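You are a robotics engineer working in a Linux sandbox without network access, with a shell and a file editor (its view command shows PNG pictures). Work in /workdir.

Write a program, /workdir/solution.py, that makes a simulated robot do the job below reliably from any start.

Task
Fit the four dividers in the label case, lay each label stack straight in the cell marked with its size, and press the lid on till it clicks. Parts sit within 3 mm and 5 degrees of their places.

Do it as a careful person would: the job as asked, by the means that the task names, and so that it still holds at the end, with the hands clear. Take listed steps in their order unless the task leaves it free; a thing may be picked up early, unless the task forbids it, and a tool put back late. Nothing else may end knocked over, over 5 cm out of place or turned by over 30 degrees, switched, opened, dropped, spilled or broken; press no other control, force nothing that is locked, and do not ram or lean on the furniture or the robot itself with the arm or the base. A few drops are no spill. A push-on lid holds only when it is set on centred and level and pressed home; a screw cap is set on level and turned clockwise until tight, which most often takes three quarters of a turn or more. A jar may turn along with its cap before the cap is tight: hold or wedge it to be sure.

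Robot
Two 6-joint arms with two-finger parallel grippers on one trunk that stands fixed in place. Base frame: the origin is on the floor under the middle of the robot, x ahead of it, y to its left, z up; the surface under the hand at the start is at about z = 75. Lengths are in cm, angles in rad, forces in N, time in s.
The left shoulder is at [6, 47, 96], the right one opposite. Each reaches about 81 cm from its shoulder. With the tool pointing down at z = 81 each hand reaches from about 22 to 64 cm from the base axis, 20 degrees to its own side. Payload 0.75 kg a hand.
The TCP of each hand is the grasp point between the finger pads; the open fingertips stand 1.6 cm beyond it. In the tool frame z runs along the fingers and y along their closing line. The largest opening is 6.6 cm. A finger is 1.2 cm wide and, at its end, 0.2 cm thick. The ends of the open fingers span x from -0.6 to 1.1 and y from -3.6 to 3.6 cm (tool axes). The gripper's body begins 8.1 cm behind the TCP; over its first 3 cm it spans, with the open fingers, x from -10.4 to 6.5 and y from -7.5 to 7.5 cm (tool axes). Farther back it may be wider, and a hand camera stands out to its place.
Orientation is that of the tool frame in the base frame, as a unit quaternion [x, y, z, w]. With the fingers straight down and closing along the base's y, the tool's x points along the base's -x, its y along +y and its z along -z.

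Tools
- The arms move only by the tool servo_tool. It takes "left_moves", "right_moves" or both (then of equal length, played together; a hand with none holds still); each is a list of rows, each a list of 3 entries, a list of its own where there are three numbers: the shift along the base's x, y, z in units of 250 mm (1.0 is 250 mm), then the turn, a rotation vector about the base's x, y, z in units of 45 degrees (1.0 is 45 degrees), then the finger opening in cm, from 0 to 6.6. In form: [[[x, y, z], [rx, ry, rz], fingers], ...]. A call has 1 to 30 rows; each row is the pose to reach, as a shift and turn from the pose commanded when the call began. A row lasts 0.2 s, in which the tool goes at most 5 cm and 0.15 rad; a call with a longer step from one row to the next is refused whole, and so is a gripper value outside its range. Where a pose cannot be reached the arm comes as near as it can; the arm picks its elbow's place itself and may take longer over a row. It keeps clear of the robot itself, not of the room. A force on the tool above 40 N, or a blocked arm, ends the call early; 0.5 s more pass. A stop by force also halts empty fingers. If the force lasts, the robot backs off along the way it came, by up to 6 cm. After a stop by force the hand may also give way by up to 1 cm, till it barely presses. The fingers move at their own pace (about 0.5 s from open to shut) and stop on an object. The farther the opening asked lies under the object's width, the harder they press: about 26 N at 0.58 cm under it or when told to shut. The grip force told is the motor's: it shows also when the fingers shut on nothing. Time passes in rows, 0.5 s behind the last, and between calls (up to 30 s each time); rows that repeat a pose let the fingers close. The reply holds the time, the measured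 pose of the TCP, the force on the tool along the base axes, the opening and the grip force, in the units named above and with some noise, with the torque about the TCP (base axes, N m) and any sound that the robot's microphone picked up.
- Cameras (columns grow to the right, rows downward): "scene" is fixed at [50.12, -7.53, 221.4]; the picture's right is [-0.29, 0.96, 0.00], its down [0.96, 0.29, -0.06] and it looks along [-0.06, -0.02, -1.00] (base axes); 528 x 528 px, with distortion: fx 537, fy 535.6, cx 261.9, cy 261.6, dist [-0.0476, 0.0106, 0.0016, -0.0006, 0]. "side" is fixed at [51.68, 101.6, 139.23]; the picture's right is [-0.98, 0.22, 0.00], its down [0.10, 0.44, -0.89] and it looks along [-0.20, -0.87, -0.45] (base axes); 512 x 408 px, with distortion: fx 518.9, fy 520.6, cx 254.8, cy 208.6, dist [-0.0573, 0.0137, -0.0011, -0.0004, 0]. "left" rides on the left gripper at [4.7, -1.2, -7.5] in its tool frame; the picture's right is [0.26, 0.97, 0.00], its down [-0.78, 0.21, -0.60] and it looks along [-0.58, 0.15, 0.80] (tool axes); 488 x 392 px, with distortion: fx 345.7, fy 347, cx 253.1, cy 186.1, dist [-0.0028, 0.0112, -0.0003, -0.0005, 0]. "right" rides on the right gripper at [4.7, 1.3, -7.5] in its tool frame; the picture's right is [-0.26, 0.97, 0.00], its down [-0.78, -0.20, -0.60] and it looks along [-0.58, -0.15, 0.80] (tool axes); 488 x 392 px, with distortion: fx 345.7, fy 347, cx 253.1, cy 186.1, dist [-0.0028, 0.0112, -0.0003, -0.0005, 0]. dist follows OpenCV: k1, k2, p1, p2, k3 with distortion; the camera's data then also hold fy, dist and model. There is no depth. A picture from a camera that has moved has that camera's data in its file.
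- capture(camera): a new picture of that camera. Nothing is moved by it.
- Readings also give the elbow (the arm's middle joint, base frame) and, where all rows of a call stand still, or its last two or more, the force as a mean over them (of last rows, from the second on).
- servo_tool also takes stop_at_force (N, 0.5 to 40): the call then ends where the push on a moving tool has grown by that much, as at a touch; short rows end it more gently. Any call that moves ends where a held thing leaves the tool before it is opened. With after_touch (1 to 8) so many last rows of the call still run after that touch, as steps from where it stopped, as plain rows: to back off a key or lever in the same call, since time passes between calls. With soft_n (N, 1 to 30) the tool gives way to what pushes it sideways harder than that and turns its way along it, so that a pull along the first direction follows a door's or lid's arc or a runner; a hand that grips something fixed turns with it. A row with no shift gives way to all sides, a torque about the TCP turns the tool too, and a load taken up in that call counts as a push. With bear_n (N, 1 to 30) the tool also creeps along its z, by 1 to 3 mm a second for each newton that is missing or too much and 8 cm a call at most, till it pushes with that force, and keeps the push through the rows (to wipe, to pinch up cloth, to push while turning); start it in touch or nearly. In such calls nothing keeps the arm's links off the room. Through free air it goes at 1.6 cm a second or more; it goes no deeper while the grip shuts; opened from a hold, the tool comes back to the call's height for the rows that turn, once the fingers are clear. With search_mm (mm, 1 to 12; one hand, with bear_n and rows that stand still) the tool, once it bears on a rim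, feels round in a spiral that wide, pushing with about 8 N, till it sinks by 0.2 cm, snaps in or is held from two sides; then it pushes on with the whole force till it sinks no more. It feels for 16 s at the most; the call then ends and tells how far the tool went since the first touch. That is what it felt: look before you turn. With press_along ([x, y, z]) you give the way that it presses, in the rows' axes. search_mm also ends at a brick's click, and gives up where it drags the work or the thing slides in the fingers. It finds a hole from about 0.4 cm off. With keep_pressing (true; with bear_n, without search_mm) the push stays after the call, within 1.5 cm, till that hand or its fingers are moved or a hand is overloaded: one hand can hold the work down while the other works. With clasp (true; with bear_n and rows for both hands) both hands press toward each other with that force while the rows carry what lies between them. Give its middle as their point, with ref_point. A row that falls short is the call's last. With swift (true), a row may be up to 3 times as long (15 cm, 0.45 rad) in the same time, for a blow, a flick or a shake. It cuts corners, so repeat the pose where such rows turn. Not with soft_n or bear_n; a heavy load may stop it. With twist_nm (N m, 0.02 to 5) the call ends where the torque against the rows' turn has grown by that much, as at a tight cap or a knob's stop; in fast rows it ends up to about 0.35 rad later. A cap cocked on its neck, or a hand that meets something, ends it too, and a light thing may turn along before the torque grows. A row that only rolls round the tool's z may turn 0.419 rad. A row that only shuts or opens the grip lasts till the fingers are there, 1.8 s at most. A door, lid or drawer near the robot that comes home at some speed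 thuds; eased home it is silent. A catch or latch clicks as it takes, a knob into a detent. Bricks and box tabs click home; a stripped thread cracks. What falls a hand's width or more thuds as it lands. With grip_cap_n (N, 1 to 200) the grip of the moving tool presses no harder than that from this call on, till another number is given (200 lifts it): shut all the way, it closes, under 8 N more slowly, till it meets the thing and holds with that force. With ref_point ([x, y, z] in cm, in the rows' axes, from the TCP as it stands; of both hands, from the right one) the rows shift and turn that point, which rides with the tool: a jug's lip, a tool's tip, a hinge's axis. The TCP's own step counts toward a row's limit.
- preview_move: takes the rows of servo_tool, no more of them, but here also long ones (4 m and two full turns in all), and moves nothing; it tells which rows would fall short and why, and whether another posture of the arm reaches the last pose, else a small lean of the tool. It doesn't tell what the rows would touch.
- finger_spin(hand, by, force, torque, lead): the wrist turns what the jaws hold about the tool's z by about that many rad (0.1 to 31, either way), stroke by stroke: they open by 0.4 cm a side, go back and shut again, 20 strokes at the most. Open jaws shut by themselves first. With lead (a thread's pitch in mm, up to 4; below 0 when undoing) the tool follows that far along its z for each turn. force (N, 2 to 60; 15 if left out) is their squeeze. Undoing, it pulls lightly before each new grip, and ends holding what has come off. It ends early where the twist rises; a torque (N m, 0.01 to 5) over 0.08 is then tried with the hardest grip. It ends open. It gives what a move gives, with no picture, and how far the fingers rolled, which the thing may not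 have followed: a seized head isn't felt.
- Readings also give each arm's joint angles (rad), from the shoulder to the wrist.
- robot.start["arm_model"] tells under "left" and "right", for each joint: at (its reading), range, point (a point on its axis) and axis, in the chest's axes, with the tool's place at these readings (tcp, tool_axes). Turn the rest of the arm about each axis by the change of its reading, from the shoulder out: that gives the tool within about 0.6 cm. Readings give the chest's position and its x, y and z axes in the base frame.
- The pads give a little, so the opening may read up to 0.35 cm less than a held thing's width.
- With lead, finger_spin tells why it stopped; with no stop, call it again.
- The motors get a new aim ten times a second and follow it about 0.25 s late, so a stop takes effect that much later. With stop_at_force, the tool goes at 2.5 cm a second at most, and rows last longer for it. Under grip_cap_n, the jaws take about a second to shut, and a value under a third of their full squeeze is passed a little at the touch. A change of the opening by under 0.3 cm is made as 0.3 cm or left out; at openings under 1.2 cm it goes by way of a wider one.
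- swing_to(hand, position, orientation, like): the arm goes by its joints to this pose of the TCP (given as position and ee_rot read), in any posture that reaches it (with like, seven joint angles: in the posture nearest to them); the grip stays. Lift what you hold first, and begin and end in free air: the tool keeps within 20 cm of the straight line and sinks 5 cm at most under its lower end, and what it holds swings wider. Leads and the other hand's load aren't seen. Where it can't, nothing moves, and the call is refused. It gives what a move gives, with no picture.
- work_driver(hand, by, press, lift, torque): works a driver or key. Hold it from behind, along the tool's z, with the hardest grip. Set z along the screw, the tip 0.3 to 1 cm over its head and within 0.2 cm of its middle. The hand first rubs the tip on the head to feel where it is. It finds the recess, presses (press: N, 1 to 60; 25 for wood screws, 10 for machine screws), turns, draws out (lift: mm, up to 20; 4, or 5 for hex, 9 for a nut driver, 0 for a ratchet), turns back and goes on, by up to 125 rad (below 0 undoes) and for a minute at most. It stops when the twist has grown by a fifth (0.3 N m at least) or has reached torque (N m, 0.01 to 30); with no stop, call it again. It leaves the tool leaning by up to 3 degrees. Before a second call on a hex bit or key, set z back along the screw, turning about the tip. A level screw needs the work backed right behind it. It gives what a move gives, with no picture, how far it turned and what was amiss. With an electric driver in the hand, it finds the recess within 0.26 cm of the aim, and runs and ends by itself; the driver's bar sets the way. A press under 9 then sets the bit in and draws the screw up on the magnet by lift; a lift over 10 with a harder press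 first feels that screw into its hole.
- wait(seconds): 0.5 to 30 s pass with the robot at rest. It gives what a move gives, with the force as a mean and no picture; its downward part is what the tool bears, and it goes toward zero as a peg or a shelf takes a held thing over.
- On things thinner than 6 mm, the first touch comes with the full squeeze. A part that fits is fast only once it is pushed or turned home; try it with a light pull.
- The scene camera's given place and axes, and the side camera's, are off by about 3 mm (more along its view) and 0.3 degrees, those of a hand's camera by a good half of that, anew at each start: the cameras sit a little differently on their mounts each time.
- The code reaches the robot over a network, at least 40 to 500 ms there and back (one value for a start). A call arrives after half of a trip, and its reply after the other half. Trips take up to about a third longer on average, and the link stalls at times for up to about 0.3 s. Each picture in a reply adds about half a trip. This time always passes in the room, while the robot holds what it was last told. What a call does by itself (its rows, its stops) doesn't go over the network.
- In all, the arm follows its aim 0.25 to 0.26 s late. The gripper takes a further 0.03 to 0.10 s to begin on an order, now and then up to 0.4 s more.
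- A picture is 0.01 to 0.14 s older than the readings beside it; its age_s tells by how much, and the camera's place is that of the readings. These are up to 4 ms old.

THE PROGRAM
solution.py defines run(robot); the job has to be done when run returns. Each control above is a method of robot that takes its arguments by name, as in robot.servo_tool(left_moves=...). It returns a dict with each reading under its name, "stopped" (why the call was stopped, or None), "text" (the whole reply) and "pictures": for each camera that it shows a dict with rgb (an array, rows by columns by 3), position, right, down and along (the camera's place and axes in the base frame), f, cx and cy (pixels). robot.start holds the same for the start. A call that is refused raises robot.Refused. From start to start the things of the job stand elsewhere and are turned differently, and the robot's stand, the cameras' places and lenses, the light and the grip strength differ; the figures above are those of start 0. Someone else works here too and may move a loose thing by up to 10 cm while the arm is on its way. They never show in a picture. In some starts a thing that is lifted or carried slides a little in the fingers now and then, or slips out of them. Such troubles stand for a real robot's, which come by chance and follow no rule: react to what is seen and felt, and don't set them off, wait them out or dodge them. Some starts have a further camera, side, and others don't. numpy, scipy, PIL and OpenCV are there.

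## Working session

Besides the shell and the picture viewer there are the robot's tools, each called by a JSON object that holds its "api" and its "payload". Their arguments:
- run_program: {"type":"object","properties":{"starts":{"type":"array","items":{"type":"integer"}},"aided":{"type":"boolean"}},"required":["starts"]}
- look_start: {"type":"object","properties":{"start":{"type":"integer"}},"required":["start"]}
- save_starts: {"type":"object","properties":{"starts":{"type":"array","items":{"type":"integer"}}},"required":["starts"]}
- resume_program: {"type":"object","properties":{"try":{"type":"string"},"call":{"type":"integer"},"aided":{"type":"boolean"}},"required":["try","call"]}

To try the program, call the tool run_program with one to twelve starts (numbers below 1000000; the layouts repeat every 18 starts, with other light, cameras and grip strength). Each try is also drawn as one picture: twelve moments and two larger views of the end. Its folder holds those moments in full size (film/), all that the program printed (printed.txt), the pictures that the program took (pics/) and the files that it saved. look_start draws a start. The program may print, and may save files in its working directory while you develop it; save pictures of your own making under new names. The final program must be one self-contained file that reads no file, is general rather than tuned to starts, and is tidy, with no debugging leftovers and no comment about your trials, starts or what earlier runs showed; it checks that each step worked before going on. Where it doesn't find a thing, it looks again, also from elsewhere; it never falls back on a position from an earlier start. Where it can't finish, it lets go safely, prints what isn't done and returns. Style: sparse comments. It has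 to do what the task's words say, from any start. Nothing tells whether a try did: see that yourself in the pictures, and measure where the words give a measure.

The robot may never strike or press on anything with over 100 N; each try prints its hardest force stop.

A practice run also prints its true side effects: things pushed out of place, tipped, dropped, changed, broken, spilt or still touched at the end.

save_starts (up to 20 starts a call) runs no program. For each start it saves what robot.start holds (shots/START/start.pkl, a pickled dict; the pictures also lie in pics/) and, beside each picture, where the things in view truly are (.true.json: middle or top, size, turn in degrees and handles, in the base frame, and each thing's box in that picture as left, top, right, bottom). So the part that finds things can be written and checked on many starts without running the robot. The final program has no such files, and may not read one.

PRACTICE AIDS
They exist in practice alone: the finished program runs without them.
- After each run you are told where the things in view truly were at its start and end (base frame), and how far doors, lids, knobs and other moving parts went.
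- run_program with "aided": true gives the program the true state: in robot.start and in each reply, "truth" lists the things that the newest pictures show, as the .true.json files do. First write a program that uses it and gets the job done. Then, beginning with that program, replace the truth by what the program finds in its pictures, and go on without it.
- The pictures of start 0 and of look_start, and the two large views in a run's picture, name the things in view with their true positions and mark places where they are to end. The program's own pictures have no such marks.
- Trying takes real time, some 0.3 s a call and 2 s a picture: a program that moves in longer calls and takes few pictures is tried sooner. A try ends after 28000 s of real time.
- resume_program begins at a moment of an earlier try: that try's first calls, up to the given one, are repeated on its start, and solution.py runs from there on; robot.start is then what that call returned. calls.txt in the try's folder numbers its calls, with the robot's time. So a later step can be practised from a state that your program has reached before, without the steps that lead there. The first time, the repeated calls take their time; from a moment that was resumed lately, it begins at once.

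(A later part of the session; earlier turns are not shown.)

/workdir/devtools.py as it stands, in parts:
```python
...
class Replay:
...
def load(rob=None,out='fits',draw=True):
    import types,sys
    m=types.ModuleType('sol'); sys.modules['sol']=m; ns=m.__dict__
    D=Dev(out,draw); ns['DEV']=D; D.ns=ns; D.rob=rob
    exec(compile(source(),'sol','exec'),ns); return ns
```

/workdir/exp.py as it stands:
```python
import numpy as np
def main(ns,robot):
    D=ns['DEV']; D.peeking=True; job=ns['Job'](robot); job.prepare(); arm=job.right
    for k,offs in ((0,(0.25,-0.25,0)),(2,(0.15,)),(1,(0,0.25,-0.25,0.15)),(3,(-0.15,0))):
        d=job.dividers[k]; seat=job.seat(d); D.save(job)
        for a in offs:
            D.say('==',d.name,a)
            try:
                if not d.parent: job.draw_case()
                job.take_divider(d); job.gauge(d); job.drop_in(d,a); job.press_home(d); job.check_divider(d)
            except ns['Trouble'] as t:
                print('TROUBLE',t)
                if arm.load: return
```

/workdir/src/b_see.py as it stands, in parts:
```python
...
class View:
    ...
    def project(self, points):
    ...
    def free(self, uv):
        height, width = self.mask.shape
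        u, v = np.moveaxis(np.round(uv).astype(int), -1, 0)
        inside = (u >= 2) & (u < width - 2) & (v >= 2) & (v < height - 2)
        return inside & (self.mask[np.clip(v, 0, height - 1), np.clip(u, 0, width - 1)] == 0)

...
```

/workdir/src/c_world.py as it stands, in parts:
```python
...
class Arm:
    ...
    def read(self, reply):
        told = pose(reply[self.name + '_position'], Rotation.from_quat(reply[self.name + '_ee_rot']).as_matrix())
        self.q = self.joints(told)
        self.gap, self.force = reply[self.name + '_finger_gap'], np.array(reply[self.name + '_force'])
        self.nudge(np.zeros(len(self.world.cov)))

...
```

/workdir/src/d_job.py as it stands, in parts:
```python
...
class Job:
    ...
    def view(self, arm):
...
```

```bash
cd /workdir && L=runs/013_start0/log.txt; sed -n '/^c111 ==/,/^c157 ==/p' $L | grep -A22 "  dropped" | cut -c1-130; echo ......; sed -n '/^c325 ==/,/^c372 ==/p' $L | sed -n '/  gauged/,$p' | cut -c1-130; grep -B3 "^placed" $L | grep fit | cut -c1-80
```

```text
  dropped [ 0. -0.  1.  0. -0.  0.] true [-0.05 -0.05  0.  ] 0 0
  t204 c141 r n5 [48.5 -6.6 81.4] err [-0.9 -3.1 -4.4] [-0.1  0.1  0.6] F [-4. -4.  1.] g 0.0  
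  t205 c142 r n1 [48.5 -6.6 81.4] err [-0.7 -2.9 -4.3] [-0.1  0.1  0.5] F [-4. -5.  1.] g 0.0  
  t206 c143 r n2 [48.6 -6.3 81.8] err [ 0.8  0.1 -0.6] [0.6 0.1 0.7] F [-2. -2. -2.] g 0.0  
  t208 c144 r n5 [48.6 -6.5 79.4] err [ 0.1 -2.  -3.2] [0.2 0.6 0.3] F [1. 0. 2.] g 0.0  
  poke 1 [ 0.   -0.2   0.48] [1.3 0.1 1.6]
  poked [ 0. -0.  1.  0. -0.  0.] true [-0.05 -0.05  0.  ] 0 0
  t210 c146 r n4 [48.6 -6.5 81.4] err [ 0.2 -2.2 -5.2] [-0.2  1.   0.3] F [-0. -0. -3.] g 0.0  
  t212 c147 r n9 [ 48.6 -19.1  82.3] err [ 1.2 -1.2  3.3] [ 0.3 -0.7 -0.6] F [ 4.  2. -2.] g 0.0  
  t214 c148 r n7 [ 48.3 -18.9  79.1] err [-2.3  1.3  0.6] [ 0.  -0.1  0. ] F [-1.  0.  1.] g 0.0  
  poke -1 [-0.24  0.13 -0.03] [-3.4 -2.4 10. ]
  poked [ 0. -0.  1.  0. -0.  0.] true [-0.05 -0.05  0.  ] 0 1
  t218 c151 r n4 [ 48.4 -18.9  82.1] err [-1.5  0.7  0.9] [-0.1  0.1  0.3] F [-0.  1. -4.] g 0.0  
  t221 c152 r n9 [48.6 -6.4 81.4] err [ 0.8 -0.8 -4.3] [-0.   0.1  0.4] F [-5. -3.  2.] g 0.0  
  t222 c153 r n2 [48.7 -6.2 82. ] err [1.3 1.2 1. ] [0.4 0.1 0.5] F [ 4.  3. -2.] g 0.0  
  t223 c154 r n7 [48.5 -6.2 80.8] err [-0.4  0.6 19.7] [0.6 0.3 0.6] F [0. 1. 2.] g 0.0  
  poke 1 [-0.45 -0.34  0.67] [0.4 0.7 2.1]
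  poked [ 0. -0.  1.  0. -0.  0.] true [-0.05 -0.05  0.  ] 0 0
  t227 c157 r n3 [48.5 -6.3 83.4] err [-0.5 -0.5 15.2] [0.3 0.5 0.8] F [ 1.  0. -3.] g 0.0  
TROUBLE it does not go home
c157 == long divider 0.15
......
  gauged [ 0.9   1.16  2.21  0.14 -3.37  0.13] true [1.57 1.12 1.8 ] 0 4
  t598 c342 r n7 [ 47.2 -17.1  80.3] err [1.1 0.9 0.3] [ 0.  -0.4  0.2] F [ 4.  3. -2.] g 0.23  
  t600 c343 r n5 [ 45.7 -17.1  80.4] err [-1.4  1.   0.8] [ 0.1 -0.3  0.2] F [ 6.  3. -3.] g 0.23  
  fit76 r case n108 share 0.87 rms 0.24 sur 0 hue 0.81 
  pushed [-0.65 -0.04  2.73  0.07 -3.01  0.28] true [-0.05 -0.05  2.3 ] 0 3
  case went 0.01
  t602 c345 r n2 [ 45.1 -17.2  80.5] err [-1.1  0.2  2.5] [-0.1 -0.1 -0.2] F [ 1.  0. -3.] g 0.23  
  fit77 r case n114 share 0.35 rms 0.61 sur 1 hue 0.65 FAIL
  fit78 r case n110 share 0.87 rms 0.25 sur 1 hue 0.82 
  pushed [-0.21 -0.07  2.91 -0.12 -2.77  0.75] true [ 0.   -0.05  2.5 ] 1 3
  case went -0.4
  t605 c347 r n4 [ 45.1 -17.2  80.3] err [-0.4  0.9  3.7] [ 0.2 -0.2 -0.1] F [-5. -4.  2.] g 0.23  
  fit79 r case n111 share 0.88 rms 0.26 sur 3 hue 0.83 
  level [-0.13 -0.07  2.67  0.2  -0.28 -0.2 ] true [-0.1  -0.05  2.6 ] 0 0
  t606 c349 r n1 [ 45.1 -17.2  80.2] err [-0.9  0.7  3.5] [ 0.2 -0.3 -0.2] F [-5. -4.  2.] g 0.23  
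  t607 c350 r n1 [ 45.1 -17.2  80.2] err [-0.5  0.9  3.1] [-0.   0.2  0.1] F [-6. -3.  3.] g 0.23  
  t608 c351 r n2 [ 45.2 -17.1  80.1] err [-0.3  1.3  1.7] [0.  0.2 0.2] F [1. 0. 5.] g 0.23  
  entry [-0.09 -0.01  2.47  0.02  0.18  0.17]
  entry [-0.09 -0.01  2.47  0.02  0.18  0.17] true [ 0.   -0.05  2.2 ] 0 1
  t611 c353 r n1 [ 45.2 -17.1  80. ] err [0. 0. 0.] [0. 0. 0.] F [ 3.  2. -1.] g 1.33  
  t612 c354 r n5 [ 45.3 -17.2  82.7] err [ 0.9 -0.4 -3.9] [-0.1  0.1 -0. ] F [ 0.  1. -2.] g 1.33  
  t618 c355 r n22 [ 44.5 -17.7  83.1] err [0.2 0.7 2.7] [-2.4  1.7 -0.2] F [ 5.  3. -3.] g 0.0  
  fit80 r case n204 share 0.84 rms 0.15 sur 0 hue 0.82 
  dropped [ 0.  0.  1.  0. -0. -0.] true [ 0.   -0.05  0.3 ] 1 9
  t620 c357 r n5 [ 49.4 -17.8  81.5] err [-1.2 -0.7 -3.1] [-0.3 -0.1  0.1] F [-5. -1.  1.] g 0.0  
  t622 c358 r n4 [ 49.5 -17.9  79.9] err [ 0.2 -1.3  2.7] [-0.1  0.  -0.1] F [-2. -1.  2.] g 0.0  
  poke 1 [ 0.02 -0.13  1.07] [-1.8 -0.6  1.7]
  poked [ 0.  0.  1.  0. -0. -0.] true [ 0.   -0.05  0.3 ] 1 9
  t623 c360 r n3 [ 49.5 -17.9  82. ] err [ 0.3 -1.9  1.3] [ 0.1  0.3 -0.2] F [ 1. -0. -3.] g 0.0  
  t625 c361 r n7 [ 39.6 -17.8  82.4] err [-0.2  0.6  5.6] [ 0.3 -0.2  0.2] F [ 3.  3. -2.] g 0.0  
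  t627 c362 r n2 [ 39.5 -17.9  81.7] err [-0.4 -0.1 -1.7] [-0.1 -0.3 -0.1] F [-0. -1.  2.] g 0.0  
  t628 c363 r n5 [ 39.6 -18.1  78.6] err [ 0.1 -2.7 -2.7] [-0.5  0.4 -0.3] F [-1. -1.  1.] g 0.0  
  poke -1 [-0.11 -0.35 -0.75] [0.6 0.4 3.9]
  poked [ 0.  0.  1.  0. -0. -0.] true [0.   0.05 0.2 ] -1 8
  t632 c366 r n5 [ 39.7 -17.8  82. ] err [1.2 0.7 1.7] [0.  0.  0.1] F [-0. -0. -3.] g 0.0  
  t634 c367 r n7 [ 49.4 -17.7  81.2] err [-1.1  0.2 -6.8] [-0.5  0.4 -0.3] F [-5. -4.  2.] g 0.0  
  t636 c368 r n2 [ 49.3 -17.8  81.9] err [-1.3 -0.1  0.3] [0.1 0.1 0.1] F [ 4.  3. -2.] g 0.0  
  t638 c369 r n7 [ 49.5 -17.9  79. ] err [-0.2 -2.1  1.4] [0.2 0.  0.1] F [ 1. -0.  2.] g 0.0  
  poke 1 [-0.24 -0.37 -0.77] [0.3 0.  2.2]
  poked [ 0.  0.  1.  0. -0. -0.] true [0.   0.15 0.2 ] -1 8
  t641 c372 r n5 [ 49.6 -17.6  81.9] err [0.8 1.1 0.4] [ 0.3 -0.1 -0. ] F [ 0. -1. -4.] g 0.0  
TROUBLE it does not go home
c372 == short divider 0
  fit19 r finge n58 share 0.89 rms 0.14 sur 0 hue 1.00 
  fit20 r case n586 share 1.00 rms 0.23 sur 4 hue 1.00 
  fit21 r long  n178 share 0.31 rms 0.38 sur 3 hue 1.00 FAIL
  fit29 r case n584 share 0.99 rms 0.25 sur 1 hue 1.00 
  fit30 r long  n174 share 0.21 rms 0.59 sur 2 hue 1.00 FAIL
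  fit45 r case n541 share 0.98 rms 0.26 sur 3 hue 1.00 
  fit46 r long  n129 share 0.33 rms 0.57 sur 7 hue 1.00 FAIL
  fit55 r case n610 share 0.98 rms 0.26 sur 1 hue 1.00 
  fit56 r short n142 share 0.28 rms 0.60 sur 8 hue 1.00 FAIL
```

```bash
cd /workdir && export OMP_NUM_THREADS=1 && cat > t23.py <<'E'
import devtools,numpy as np,pickle,io,contextlib,cv2
rob=devtools.Replay('runs/013_start0'); ns=devtools.load(rob,'viz/fits',draw=False); D=ns['DEV']; D.quiet=True
print(rob.t[154][2]['text'][:0],rob.t[154][1], rob.t[153][1])
W=ns['World']; f=W.fit; shots=[]
def fit(s,view,bodies,least=.5):
    ok=f(s,view,bodies,least)
    if ok and bodies[0].name=='case':
        T=bodies[0].pose; v=ns['View'].__new__(ns['View']); v.__dict__.update(view.__dict__); v.told=ns['inv'](T)@view.eye(); v.camera=None; shots.append((rob.n,v))
    if rob.n>125: raise devtools.End
    return ok
W.fit=fit
e={}; exec(open('exp.py').read(),e)
with contextlib.redirect_stdout(io.StringIO()):
    try: e['main'](ns,rob)
    except BaseException as x: pass
pickle.dump(shots,open('t23.pkl','wb')); print(len(shots))
E
python t23.py; cat > t24.py <<'E'
import devtools,numpy as np,pickle,cv2
ns=devtools.load(None,'viz/fits',draw=False); S=pickle.load(open('t23.pkl','rb')); C=[]
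ribs=[(np.array([s*7.5,t*3.05,.4]),np.array([-s,0,0]),np.array([0,1,0])) for s in(-1,1) for t in(-1,1)]+[(np.array([s*2.55,t*9,.4]),np.array([0,-t,0]),np.array([1,0,0])) for s in(-1,1) for t in(-1,1)]
for n,v in S:
    for p,o,a in ribs:
        uv=v.project(np.array([p,p+[0,0,2.6]])); d=v.told[:3,3]-p
        if v.free(uv).all() and d@o>2: C.append((np.linalg.norm(uv[0]-uv[1]),n,v,p,o,a))
C.sort(key=lambda c:-c[0]); ims=[]
for L,n,v,p,o,a in C[:8]:
    c=v.project((p+[0,0,1.4]+.2*o)[None])[0]; z=7; r=32
    M=np.array([[z,0,z*(r-c[0])],[0,z,z*(r-c[1])]]); im=cv2.warpAffine(((v.rgb/255)**.6*255).astype(np.uint8)[:,:,::-1].copy(),M,(2*r*z,2*r*z),flags=cv2.INTER_CUBIC)
    for h,col in((0,(0,255,255)),(1.8,(255,0,0)),(2.0,(0,255,0)),(2.2,(0,0,255))):
        for w in(-.5,-.2,.2,.5):
            u=v.project((p+[0,0,h]+.4*o+w*a)[None])[0]; cv2.circle(im,tuple(np.int32(M@np.r_[u,1])),2,col,-1)
    ims.append(im); print(n,L,p)
cv2.imwrite('viz/a.jpg',np.vstack([np.hstack(ims[:4]),np.hstack(ims[4:])]))
E
python t24.py
```

```text
 {'right_moves': [[[np.float64(-0.018663582386969607), np.float64(-0.017619006103389373), np.float64(-0.08054276213228491)], [np.float64(-0.026678883259289528), np.float64(0.03352979627192187), np.float64(0.003841510627925657)], 0], [[np.float64(-0.01999324370539114), np.float64(-0.018945614117596498), np.float64(-0.10522885446930787)], [np.float64(-0.028631930697534176), np.float64(0.03297848695675438), np.float64(0.0015936609663088931)], 0], [[np.float64(-0.021321429319983737), np.float64(-0.02026916280165114), np.float64(-0.12991379170573567)], [np.float64(-0.030584114928787078), np.float64(0.03242780752014944), np.float64(-0.0006490256173049329)], 0], [[np.float64(-0.02264822680160762), np.float64(-0.021589540475940402), np.float64(-0.1545977071602948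)], [np.float64(-0.03253527729981731), np.float64(0.0318779157172811), np.float64(-0.0028865184009877485)], 0], [[np.float64(-0.023973726444396562), np.float64(-0.02290663547057779), np.float64(-0.1792807362801824)], [np.float64(-0.03448525916646911), np.float64(0.031328973713189774), np.float64(-0.0051187862438028305)], 0], [[np.float64(-0.02470958847332156), np.float64(-0.02363689547144304), np.float64(-0.19299319781078964)], [np.float64(-0.03556801404170927), np.float64(0.03102447746078843), np.float64(-0.006356665840755951)], 0], [[np.float64(-0.02529802128375536), np.float64(-0.02422033646876944), np.float64(-0.20396301666331737)], [np.float64(-0.03643390223955616), np.float64(0.03078114803796175), np.float64(-0.007345797872501378)], 0]]} {'right_moves': [[[np.float64(0.008577852345881353), np.float64(0.008139893431033052), np.float64(0.06415580472884415)], [np.float64(0.019130490506159732), np.float64(-0.02046936566423521), np.float64(0.0002563241777095785)], 0], [[np.float64(0.005024312265858555), np.float64(0.01130765959902611), np.float64(0.08138987276976593)], [np.float64(0.02024328608998936), np.float64(-0.021736674916385174), np.float64(-0.007388213762177791)], 0]]}
23
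65 46.11893684519495 [-2.55 -9.    0.4 ]
115 45.766332187307384 [-2.55 -9.    0.4 ]
65 43.76620078186716 [ 2.55 -9.    0.4 ]
115 43.70376373181395 [ 2.55 -9.    0.4 ]
89 40.67475337392647 [-2.55  9.    0.4 ]
40 40.17254697363984 [-2.55  9.    0.4 ]
113 39.40693204783487 [-7.5   3.05  0.4 ]
63 39.36825537918385 [-7.5   3.05  0.4 ]
```

View /workdir/viz/a.jpg

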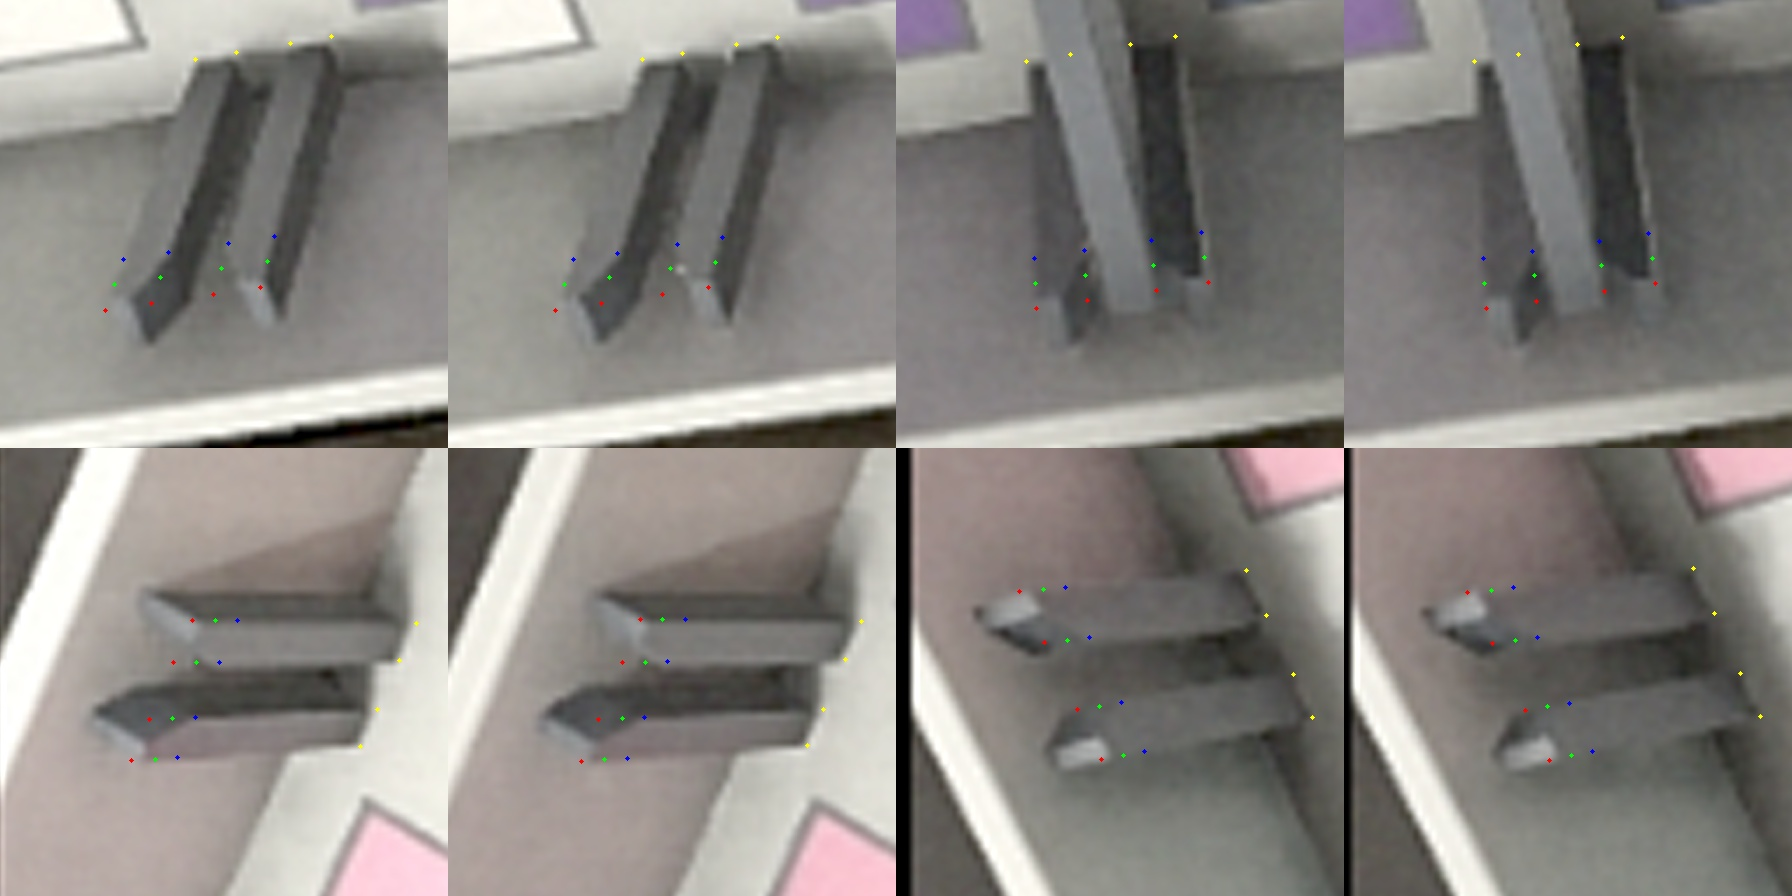

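```bash
cd /workdir; ls; wc -l src/*; cat src/a_base.py
```

```text
__pycache__
dev.py
devtools.py
dry.py
ed.py
ent.py
exp.py
exp1.py
exp_full.py
fake.py
hist.py
kin.py
pert.py
pics
plot.py
replay.py
runs
sc.py
sheet.py
shots
slip.py
solution.py
src
src_ctx3
src_ctx4
start0
t1.pkl
t1.py
t10.py
t11.py
t12.py
t13.pkl
t13.py
t14.py
t15.py
t16.py
t17.pkl
t17.py
t18.py
t19.py
t2.py
t20.py
t21.pkl
t21.py
t22.py
t23.pkl
t23.py
t24.py
t3.py
t4.pkl
t4.py
t5.py
t6.py
t7.py
t8.py
t9.py
vis.py
viz
  224 src/a_base.py
  125 src/b_see.py
  319 src/c_world.py
  258 src/d_job.py
  412 src/e_steps.py
 1338 total
"""Fits the dividers, the label stacks and the lid of the label case. Lengths in cm."""
import contextlib
import itertools

import cv2
import numpy as np
from scipy.spatial.transform import Rotation

X, Y, Z = np.eye(3)
NONE = np.zeros(3)
DEG = np.pi / 180
SIGNS = (-1, 1)
YAWS = np.arange(-30, 31, 3) * DEG

TABLE = 75.0
TRAY_FLOOR = TABLE + 0.4
CASE = np.array([15.6, 18.6, 3.0])
WALL, CASE_FLOOR, DEPTH = 0.3, 0.4, 2.6
PITCH = np.array([5.1, 6.1])
STACK = np.array([2.7, 4.8, 2.3])
BAND = 3.2
LONG, SHORT, THICK, HIGH = 17.9, 14.9, 0.3, 2.0
RACK_PITCH = 3.5
RACK, TRAY = np.array([20.0, 38.0]), np.array([20.0, 26.0])
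LID = np.array([16.3, 19.3, 0.8])
HANDLE = np.array([1.35, 4.85, 3.22])
LID_SEAT = 2.38

# size: colour of its band and mark, and its cell
SIZES = {
    'L': ((45, 90, 185), (1, -1)), 'M': ((50, 140, 65), (1, 0)), 'S': ((235, 205, 45), (1, 1)),
    'XXXL': ((115, 65, 165), (0, -1)), 'XXL': ((230, 125, 40), (0, 0)), 'XL': ((205, 50, 48), (0, 1)),
    '6XL': ((230, 230, 230), (-1, -1)), '5XL': ((55, 160, 165), (-1, 0)), '4XL': ((235, 160, 190), (-1, 1)),
}
DARK, SLATE, GREY, PALE, WHITE = (50, 50, 52), (90, 96, 108), (130, 132, 135), (185, 190, 190), (215, 220, 222)
BEIGE, SAND, BROWN, MILKY = (175, 168, 145), (160, 141, 103), (120, 101, 73), (150, 156, 168)


class Trouble(Exception):
    """A step did not work out."""


# ---------------------------------------------------------------- geometry

def turn(vector):
    return Rotation.from_rotvec(vector).as_matrix()


def pose(position=NONE, rotation=np.eye(3)):
    T = np.eye(4)
    T[:3, :3], T[:3, 3] = rotation, position
    return T


def flat(x, y, z, yaw=0.0):
    return pose((x, y, z), turn(Z * yaw))


def yaw_of(T):
    return np.arctan2(T[1, 0], T[0, 0])


def inv(T):
    return pose(-T[:3, :3].T @ T[:3, 3], T[:3, :3].T)


def apply(T, points):
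    return np.asarray(points, float) @ T[:3, :3].T + T[:3, 3]


def twist(x):
    return pose(x[:3], turn(x[3:]))


def shifted(T, x):
    """T moved by x[:3] and turned about its own origin by x[3:], both in the outer axes."""
    return pose(T[:3, 3] + x[:3], turn(x[3:]) @ T[:3, :3])


def raised(T, height):
    return pose(Z * height) @ T


def diff(A, B):
    return np.r_[A[:3, 3] - B[:3, 3], Rotation.from_matrix(A[:3, :3] @ B[:3, :3].T).as_rotvec()]


def spread(shift, angle):
    return np.r_[np.ones(3) * shift, np.ones(3) * angle * DEG]


def on_table(shift, angle):
    return np.array([shift, shift, 0.02, 0.1 * DEG, 0.1 * DEG, angle * DEG])


# ---------------------------------------------------------------- shapes

def edge(a, b, out, inner, outer, seen=NONE, unseen=NONE):
    """Points on an edge that shows while the face `seen` looks at the eye and the face `unseen` does not."""
    a, b = np.array(a, float), np.array(b, float)
    length = np.linalg.norm(b - a)
    count = int(np.clip(length / 0.2, 2, 8 + length * 1.5))
    return [np.r_[a + (b - a) * (k + 0.5) / count, (b - a) / length, out, inner, outer, seen, unseen, count ** -0.6]
            for k in range(count)]


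def frame(centre, size, inner, outer, sign=1):
    """The four edges of a level rectangle."""
    rows = []
    for (u, v), s in itertools.product(((X, Y), (Y, X)), SIGNS):
        middle, half = centre + s * u * (u[:2] @ size[:2]) / 2, v * (v[:2] @ size[:2] / 2 - 0.15)
        rows += edge(middle - half, middle + half, s * sign * u, inner, outer)
    return rows


def outline(box, colour, ground, skip=lambda u, v: False):
    """The edges of a box that can be its silhouette."""
    centre, size = box
    rows = []
    for (i, j), s, t in itertools.product(itertools.permutations(range(3), 2), SIGNS, SIGNS):
        u, v, w = s * np.eye(3)[i], t * np.eye(3)[j], np.eye(3)[3 - i - j]
        middle, half = centre + (u + v) * size / 2, w * np.maximum(size / 2 - 0.12, size / 5)
        if not skip(u, v):
            rows += edge(middle - half, middle + half, u + v, colour, ground, u, v)
    return rows


def block(x, y, bottom, size):
    return np.array([x, y, bottom + size[2] / 2]), np.array(size, float)


class Shape:
    """Edges for the hand cameras, boxes that hide things, and a sketch from above for the scene camera."""

    def __init__(self, edges, boxes=(), sketch=()):
        rows = np.array(edges)
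        self.point, self.along, self.out, self.inner, self.outer, self.seen, self.unseen = np.hsplit(rows[:, :21], 7)
        self.weight, self.boxes, self.sketch = rows[:, 21], boxes, sketch


def case_shape():
    edges = frame(Z * CASE[2], CASE, WHITE, DARK) + frame(Z * CASE[2], CASE - 2 * WALL, WHITE, GREY, -1)
    edges += outline(block(0, 0, 0, CASE), GREY, DARK, lambda u, v: u[2] + v[2] > 0)
    sketch = [(0, 0, *CASE[:2], PALE)]
    for colour, cell in SIZES.values():
        x, y = PITCH * cell
        edges += frame(np.array([x, y, CASE_FLOOR + 0.07]), (3.59, 4.59), GREY if min(colour) > 150 else colour, PALE)
        sketch.append((x, y, 3.6, 4.6, colour))
    boxes = []
    for s in SIGNS:
        boxes += [block(s * (CASE[0] - WALL) / 2, 0, 0, (WALL, CASE[1], CASE[2])),
                  block(0, s * (CASE[1] - WALL) / 2, 0, (CASE[0], WALL, CASE[2]))]
        for t in SIGNS:
            boxes += [block(s * 7.3, t * PITCH[1] / 2, CASE_FLOOR, (0.4, 0.9, 1.9)),
                      block(s * PITCH[0] / 2, t * 8.8, CASE_FLOOR, (0.9, 0.4, 1.9))]
    return Shape(edges, boxes, sketch)


def stack_shape(colour):
    width, length, height = STACK
    end = (length - BAND) / 2
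    edges = outline(block(0, 0, 0, (width, BAND, height)), colour, GREY, lambda u, v: u[1] or v[1] or u[2] + v[2] < 1)
    for s in SIGNS:
        edges += outline(block(0, s * (length - end) / 2, 0, (width - 0.06, end, height - 0.03)), DARK, GREY,
                         lambda u, v: s * (u[1] + v[1]) < 0 or u[2] + v[2] < 0)
        y = s * BAND / 2
        edges += edge((-1.2, y, height), (1.2, y, height), s * Y, colour, DARK, Z)
        for t in SIGNS:
            edges += edge((t * width / 2, y, 0.8), (t * width / 2, y, height - 0.2), s * Y, colour, DARK, t * X)
    sketch = [(0, 0, width + 2.4, length + 2, GREY), (0, 0, width, length, DARK), (0, 0, width, BAND, colour)]
    return Shape(edges, [block(0, 0, 0, STACK)], sketch)


def band_shape(colour):
    """A stack in the shade of a cell, where only the top of its band stands out."""
    return Shape(frame(Z * STACK[2], (STACK[0], BAND), colour, 0.3 * np.array(colour)), [block(0, 0, 0, STACK)])


def divider_shape(length):
    box = block(0, 0, 0, (length, THICK, HIGH))
    edges = outline(box, DARK, BEIGE, lambda u, v: not (u[0] or v[0]))
    notch, half = PITCH[1] / 2 if length == LONG else PITCH[0] / 2, length / 2 - 0.15
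    for (a, b), s in itertools.product(((-half, -notch - 0.5), (0.5 - notch, notch - 0.5), (notch + 0.5, half)), SIGNS):
        y = s * THICK / 2
        edges += edge((a, y, HIGH), (b, y, HIGH), s * Y + Z, SLATE, SAND, Z, s * Y)
        edges += edge((a, y, HIGH), (b, y, HIGH), s * Y - Z, SLATE, BROWN, Z, -s * Y)
        edges += edge((a, y, 0), (b, y, 0), s * Y - Z, DARK, BEIGE, s * Y, -Z)
    return Shape(edges, [box])


def lid_shape(ground):
    cap = block(0, 0, 0, LID)
    handle = block(0, 0, LID[2], HANDLE - Z * LID[2])
    edges = outline(handle, DARK, PALE) + outline(cap, DARK, GREY, lambda u, v: v[2] >= 0)
    for u, s in itertools.product((X, Y), SIGNS):
        middle, half = (s * u / 2 + Z) * LID, (X + Y - u) * (LID / 2 - 0.4)
        edges += edge(middle - half, middle + half, s * u - Z, MILKY, DARK, Z, -s * u)
        edges += edge(middle - half, middle + half, s * u + Z, MILKY, ground, Z, s * u)
    return Shape(edges, [cap, handle], [(0, 0, 11, 14, PALE), (0, 0, *HANDLE[:2], SLATE)])


def fingers_shape(gap):
    edges = []
    for s in SIGNS:
        front, back = np.array([0.79, s * gap / 2, 1.75]), np.array([-0.19, s * (gap / 2 - 0.01), 1.74])
        outer, rise, fall = front + s * 0.175 * Y, np.array([0.199, s * 0.441, -1]), np.array([-0.365, s * 0.101, -1])
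        edges += edge(front + 0.15 * (back - front), front + 0.85 * (back - front), -s * Y, DARK, PALE)
        edges += edge(outer + 0.2 * rise, outer + 3 * rise, (1, s * 0.5, 0.5), DARK, PALE)
        edges += edge(back + 0.2 * fall, back + 4 * fall, -s * Y, DARK, PALE)
    return Shape(edges)


def finger_hulls(gap):
    hulls = []
    for s in SIGNS:
        hulls.append([(x + dx * d, s * (gap / 2 + y + dy * d), 1.75 - d)
                      for d in (0, 7.5) for x, dx in ((0.79, 0.2), (-0.19, -0.365)) for y, dy in ((0, 0.1), (0.18, 0.44))])
        hulls.append([(x, s * (gap / 2 + y), z)
                      for x, z in ((2.25, -3.85), (2.8, -4.4), (3.1, -6.5), (0, -6.5), (0, -4)) for y in (0.58, 3.4)])
    return hulls


BODY_HULLS = [list(itertools.product(*ranges)) for ranges in (
    ((-3.5, 3.5), (-7.5, 7.5), (-12, -6)), ((-10.4, 6.5), (-2.8, 2.8), (-14, -7.5)), ((-4, 4), (-4, 4), (-24, -10)))]
```

```bash
cd /workdir; cat src/b_see.py
```

```text
# ---------------------------------------------------------------- pictures

def sample(image, uv):
    grid = uv.reshape(len(uv), -1, 2).astype(np.float32)
    values = cv2.remap(image, grid, None, cv2.INTER_LINEAR, borderMode=cv2.BORDER_REPLICATE)
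    return values.reshape(uv.shape[:-1] + image.shape[2:])


def tone(rgb):
    return np.log(np.asarray(rgb, np.float32) + 20)


def channels(rgb):
    """Lightness and two axes of hue."""
    return tone(rgb) @ np.float32([[0.33, 1, 0.55], [0.33, -1, 0.55], [0.33, 0, -1.1]])


def unit(v):
    return v / (np.linalg.norm(v, axis=-1, keepdims=True) + 1e-9)


class View:
    def __init__(self, picture, camera=None):
        self.camera, self.rgb = camera, picture['rgb'].astype(np.float32)
        self.focal = np.array([picture['f'], picture.get('fy', picture['f'])])
        self.centre, self.dist = np.array([picture['cx'], picture['cy']]), picture.get('dist', np.zeros(5))
        self.told = pose(picture['position'], np.stack([picture['right'], picture['down'], picture['along']], 1))
        self.sharp = cv2.GaussianBlur(self.rgb, (0, 0), 0.6)
        self.soft = tone(cv2.GaussianBlur(self.rgb, (0, 0), 1.2))
        self.mask = np.zeros(self.rgb.shape[:2], np.uint8)

    def eye(self):
        return self.camera.pose if self.camera else self.told

    def project(self, points):
        p = apply(inv(self.eye()), points)
        x, y = np.moveaxis(p[..., :2] / np.maximum(p[..., 2:], 0.5), -1, 0)
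        r = np.minimum(x * x + y * y, 2)
        k1, k2, p1, p2, k3 = self.dist
        gain = 1 + r * (k1 + r * (k2 + r * k3))
        bent = [x * gain + 2 * p1 * x * y + p2 * (r + 2 * x * x), y * gain + p1 * (r + 2 * y * y) + 2 * p2 * x * y]
        return np.stack(bent, -1) * self.focal + self.centre

    def cover(self, T, hulls):
        for hull in hulls:
            points = apply(T, hull)
            if apply(inv(self.eye()), points)[:, 2].max() > 1:
                corners = cv2.convexHull(np.round(self.project(points)).astype(np.int32))
                cv2.fillConvexPoly(self.mask, corners, 1)
                cv2.polylines(self.mask, [corners], True, 1, 6)

    def free(self, uv):
        height, width = self.mask.shape
        u, v = np.moveaxis(np.round(uv).astype(int), -1, 0)
        inside = (u >= 2) & (u < width - 2) & (v >= 2) & (v < height - 2)
        return inside & (self.mask[np.clip(v, 0, height - 1), np.clip(u, 0, width - 1)] == 0)

    def find_edges(self, uv, normal, contrast, reach):
        """Offset along the normal, and trust, of the nearest step in colour of the expected kind."""
        s = np.arange(-reach - 1.5, reach + 1.6, 0.5)
        across = np.array([-1.5, 0, 1.5])[:, None] * (normal[:, ::-1] * (-1, 1))[:, None, None]
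        points = uv[:, None, None] + s[:, None, None] * normal[:, None, None] + across
        level = (sample(self.sharp, points).mean(2) * unit(contrast)[:, None]).sum(2)
        slope = (level[:, 2:] - level[:, :-2]) * self.free(points[:, 1:-1, 1])
        before, here, after, s = slope[:, :-2], slope[:, 1:-1], slope[:, 2:], s[2:-2]
        merit = (here >= before) * (here > after) * np.sqrt(np.maximum(here, 0)) * np.exp(-0.6 * (s / reach) ** 2)
        best = np.arange(len(uv)), merit.argmax(1)
        a, b, c = before[best], here[best], after[best]
        offset = s[best[1]] + 0.5 * np.clip(0.5 * (a - c) / np.minimum(a - 2 * b + c, -1e-6), -1, 1)
        return offset, (merit[best] > 0) * np.clip((b - 2.5) / 8, 0, 1)

    def match(self, uv, normal, contrast, weight, reach):
        """Score and shift at which the edges lie best on the picture."""
        line = np.arange(-reach, reach + 1, 2)
        shifts = np.stack(np.meshgrid(line, line), -1).reshape(-1, 2)
        at = uv[:, None] + shifts
        step = sample(self.soft, at + 2 * normal[:, None]) - sample(self.soft, at - 2 * normal[:, None])
        along = np.maximum((step * unit(contrast)[:, None]).sum(2), 0)
        alike = along / (np.linalg.norm(step, axis=2) + 0.03)
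        strong = np.minimum(along / (0.5 * np.linalg.norm(contrast, axis=1)[:, None]), 1)
        score = weight @ (strong * alike ** 4 * self.free(at)) * (1 - 0.15 * (shifts ** 2).sum(1) / reach ** 2)
        return score.max(), shifts[score.argmax()]


class Plan:
    """A picture from above as a map of the table at one height."""
    ORIGIN, EXTENT, SCALE = np.array([15.0, -85.0]), (62, 140), 4

    def __init__(self, view, height):
        x, y = np.indices(np.multiply(self.EXTENT, self.SCALE)) / self.SCALE + self.ORIGIN[:, None, None]
        self.xy = np.stack([x, y], -1)
        uv = view.project(np.stack([x, y, np.full_like(x, height)], -1))
        self.rgb, self.shown = sample(view.sharp, uv), view.free(uv)
        self.map = channels(self.rgb)

    def scores(self, sketch, yaws):
        """For each place, how well the sketch fits there and at which yaw."""
        half = np.max([(abs(x) + w / 2, abs(y) + h / 2) for x, y, w, h, _ in sketch], 0)
        rows, cols = np.int32(half * self.SCALE)
        grid = np.moveaxis(np.mgrid[-rows:rows + 1, -cols:cols + 1], 0, -1) / self.SCALE
        padded = cv2.copyMakeBorder(self.map, rows, rows, cols, cols, cv2.BORDER_REPLICATE)
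        scores = []
        for yaw in yaws:
            local = grid @ turn(Z * yaw)[:2, :2]
            image = np.ones(grid.shape[:2] + (3,)) * sketch[0][4]
            for x, y, w, h, colour in sketch:
                inside = np.clip((np.array([w, h]) / 2 - abs(local - (x, y))) * self.SCALE + 0.5, 0, 1)
                image += inside.prod(2)[..., None] * (colour - image)
            pattern = channels(cv2.GaussianBlur(image, (0, 0), 0.9))
            scores.append(cv2.matchTemplate(padded, pattern, cv2.TM_CCOEFF_NORMED))
        return np.max(scores, 0) * self.shown, np.asarray(yaws)[np.argmax(scores, 0)]

    def plain(self, size):
        """Where the ground is pale and not strongly coloured."""
        mean = cv2.blur(self.rgb, (size * self.SCALE,) * 2)
        return (mean.min(2) > 0.6 * mean.max(2)) & (mean.mean(2) > 0.5 * np.percentile(self.rgb.mean(2), 97))

    def inside(self, T, size):
        return (abs((self.xy - T[:2, 3]) @ T[:2, :2]) < size[:2] / 2).all(2)

    def best(self, score, yaw):
        at = np.unravel_index(score.argmax(), score.shape)
        return score[at], self.xy[at], yaw[at]
```

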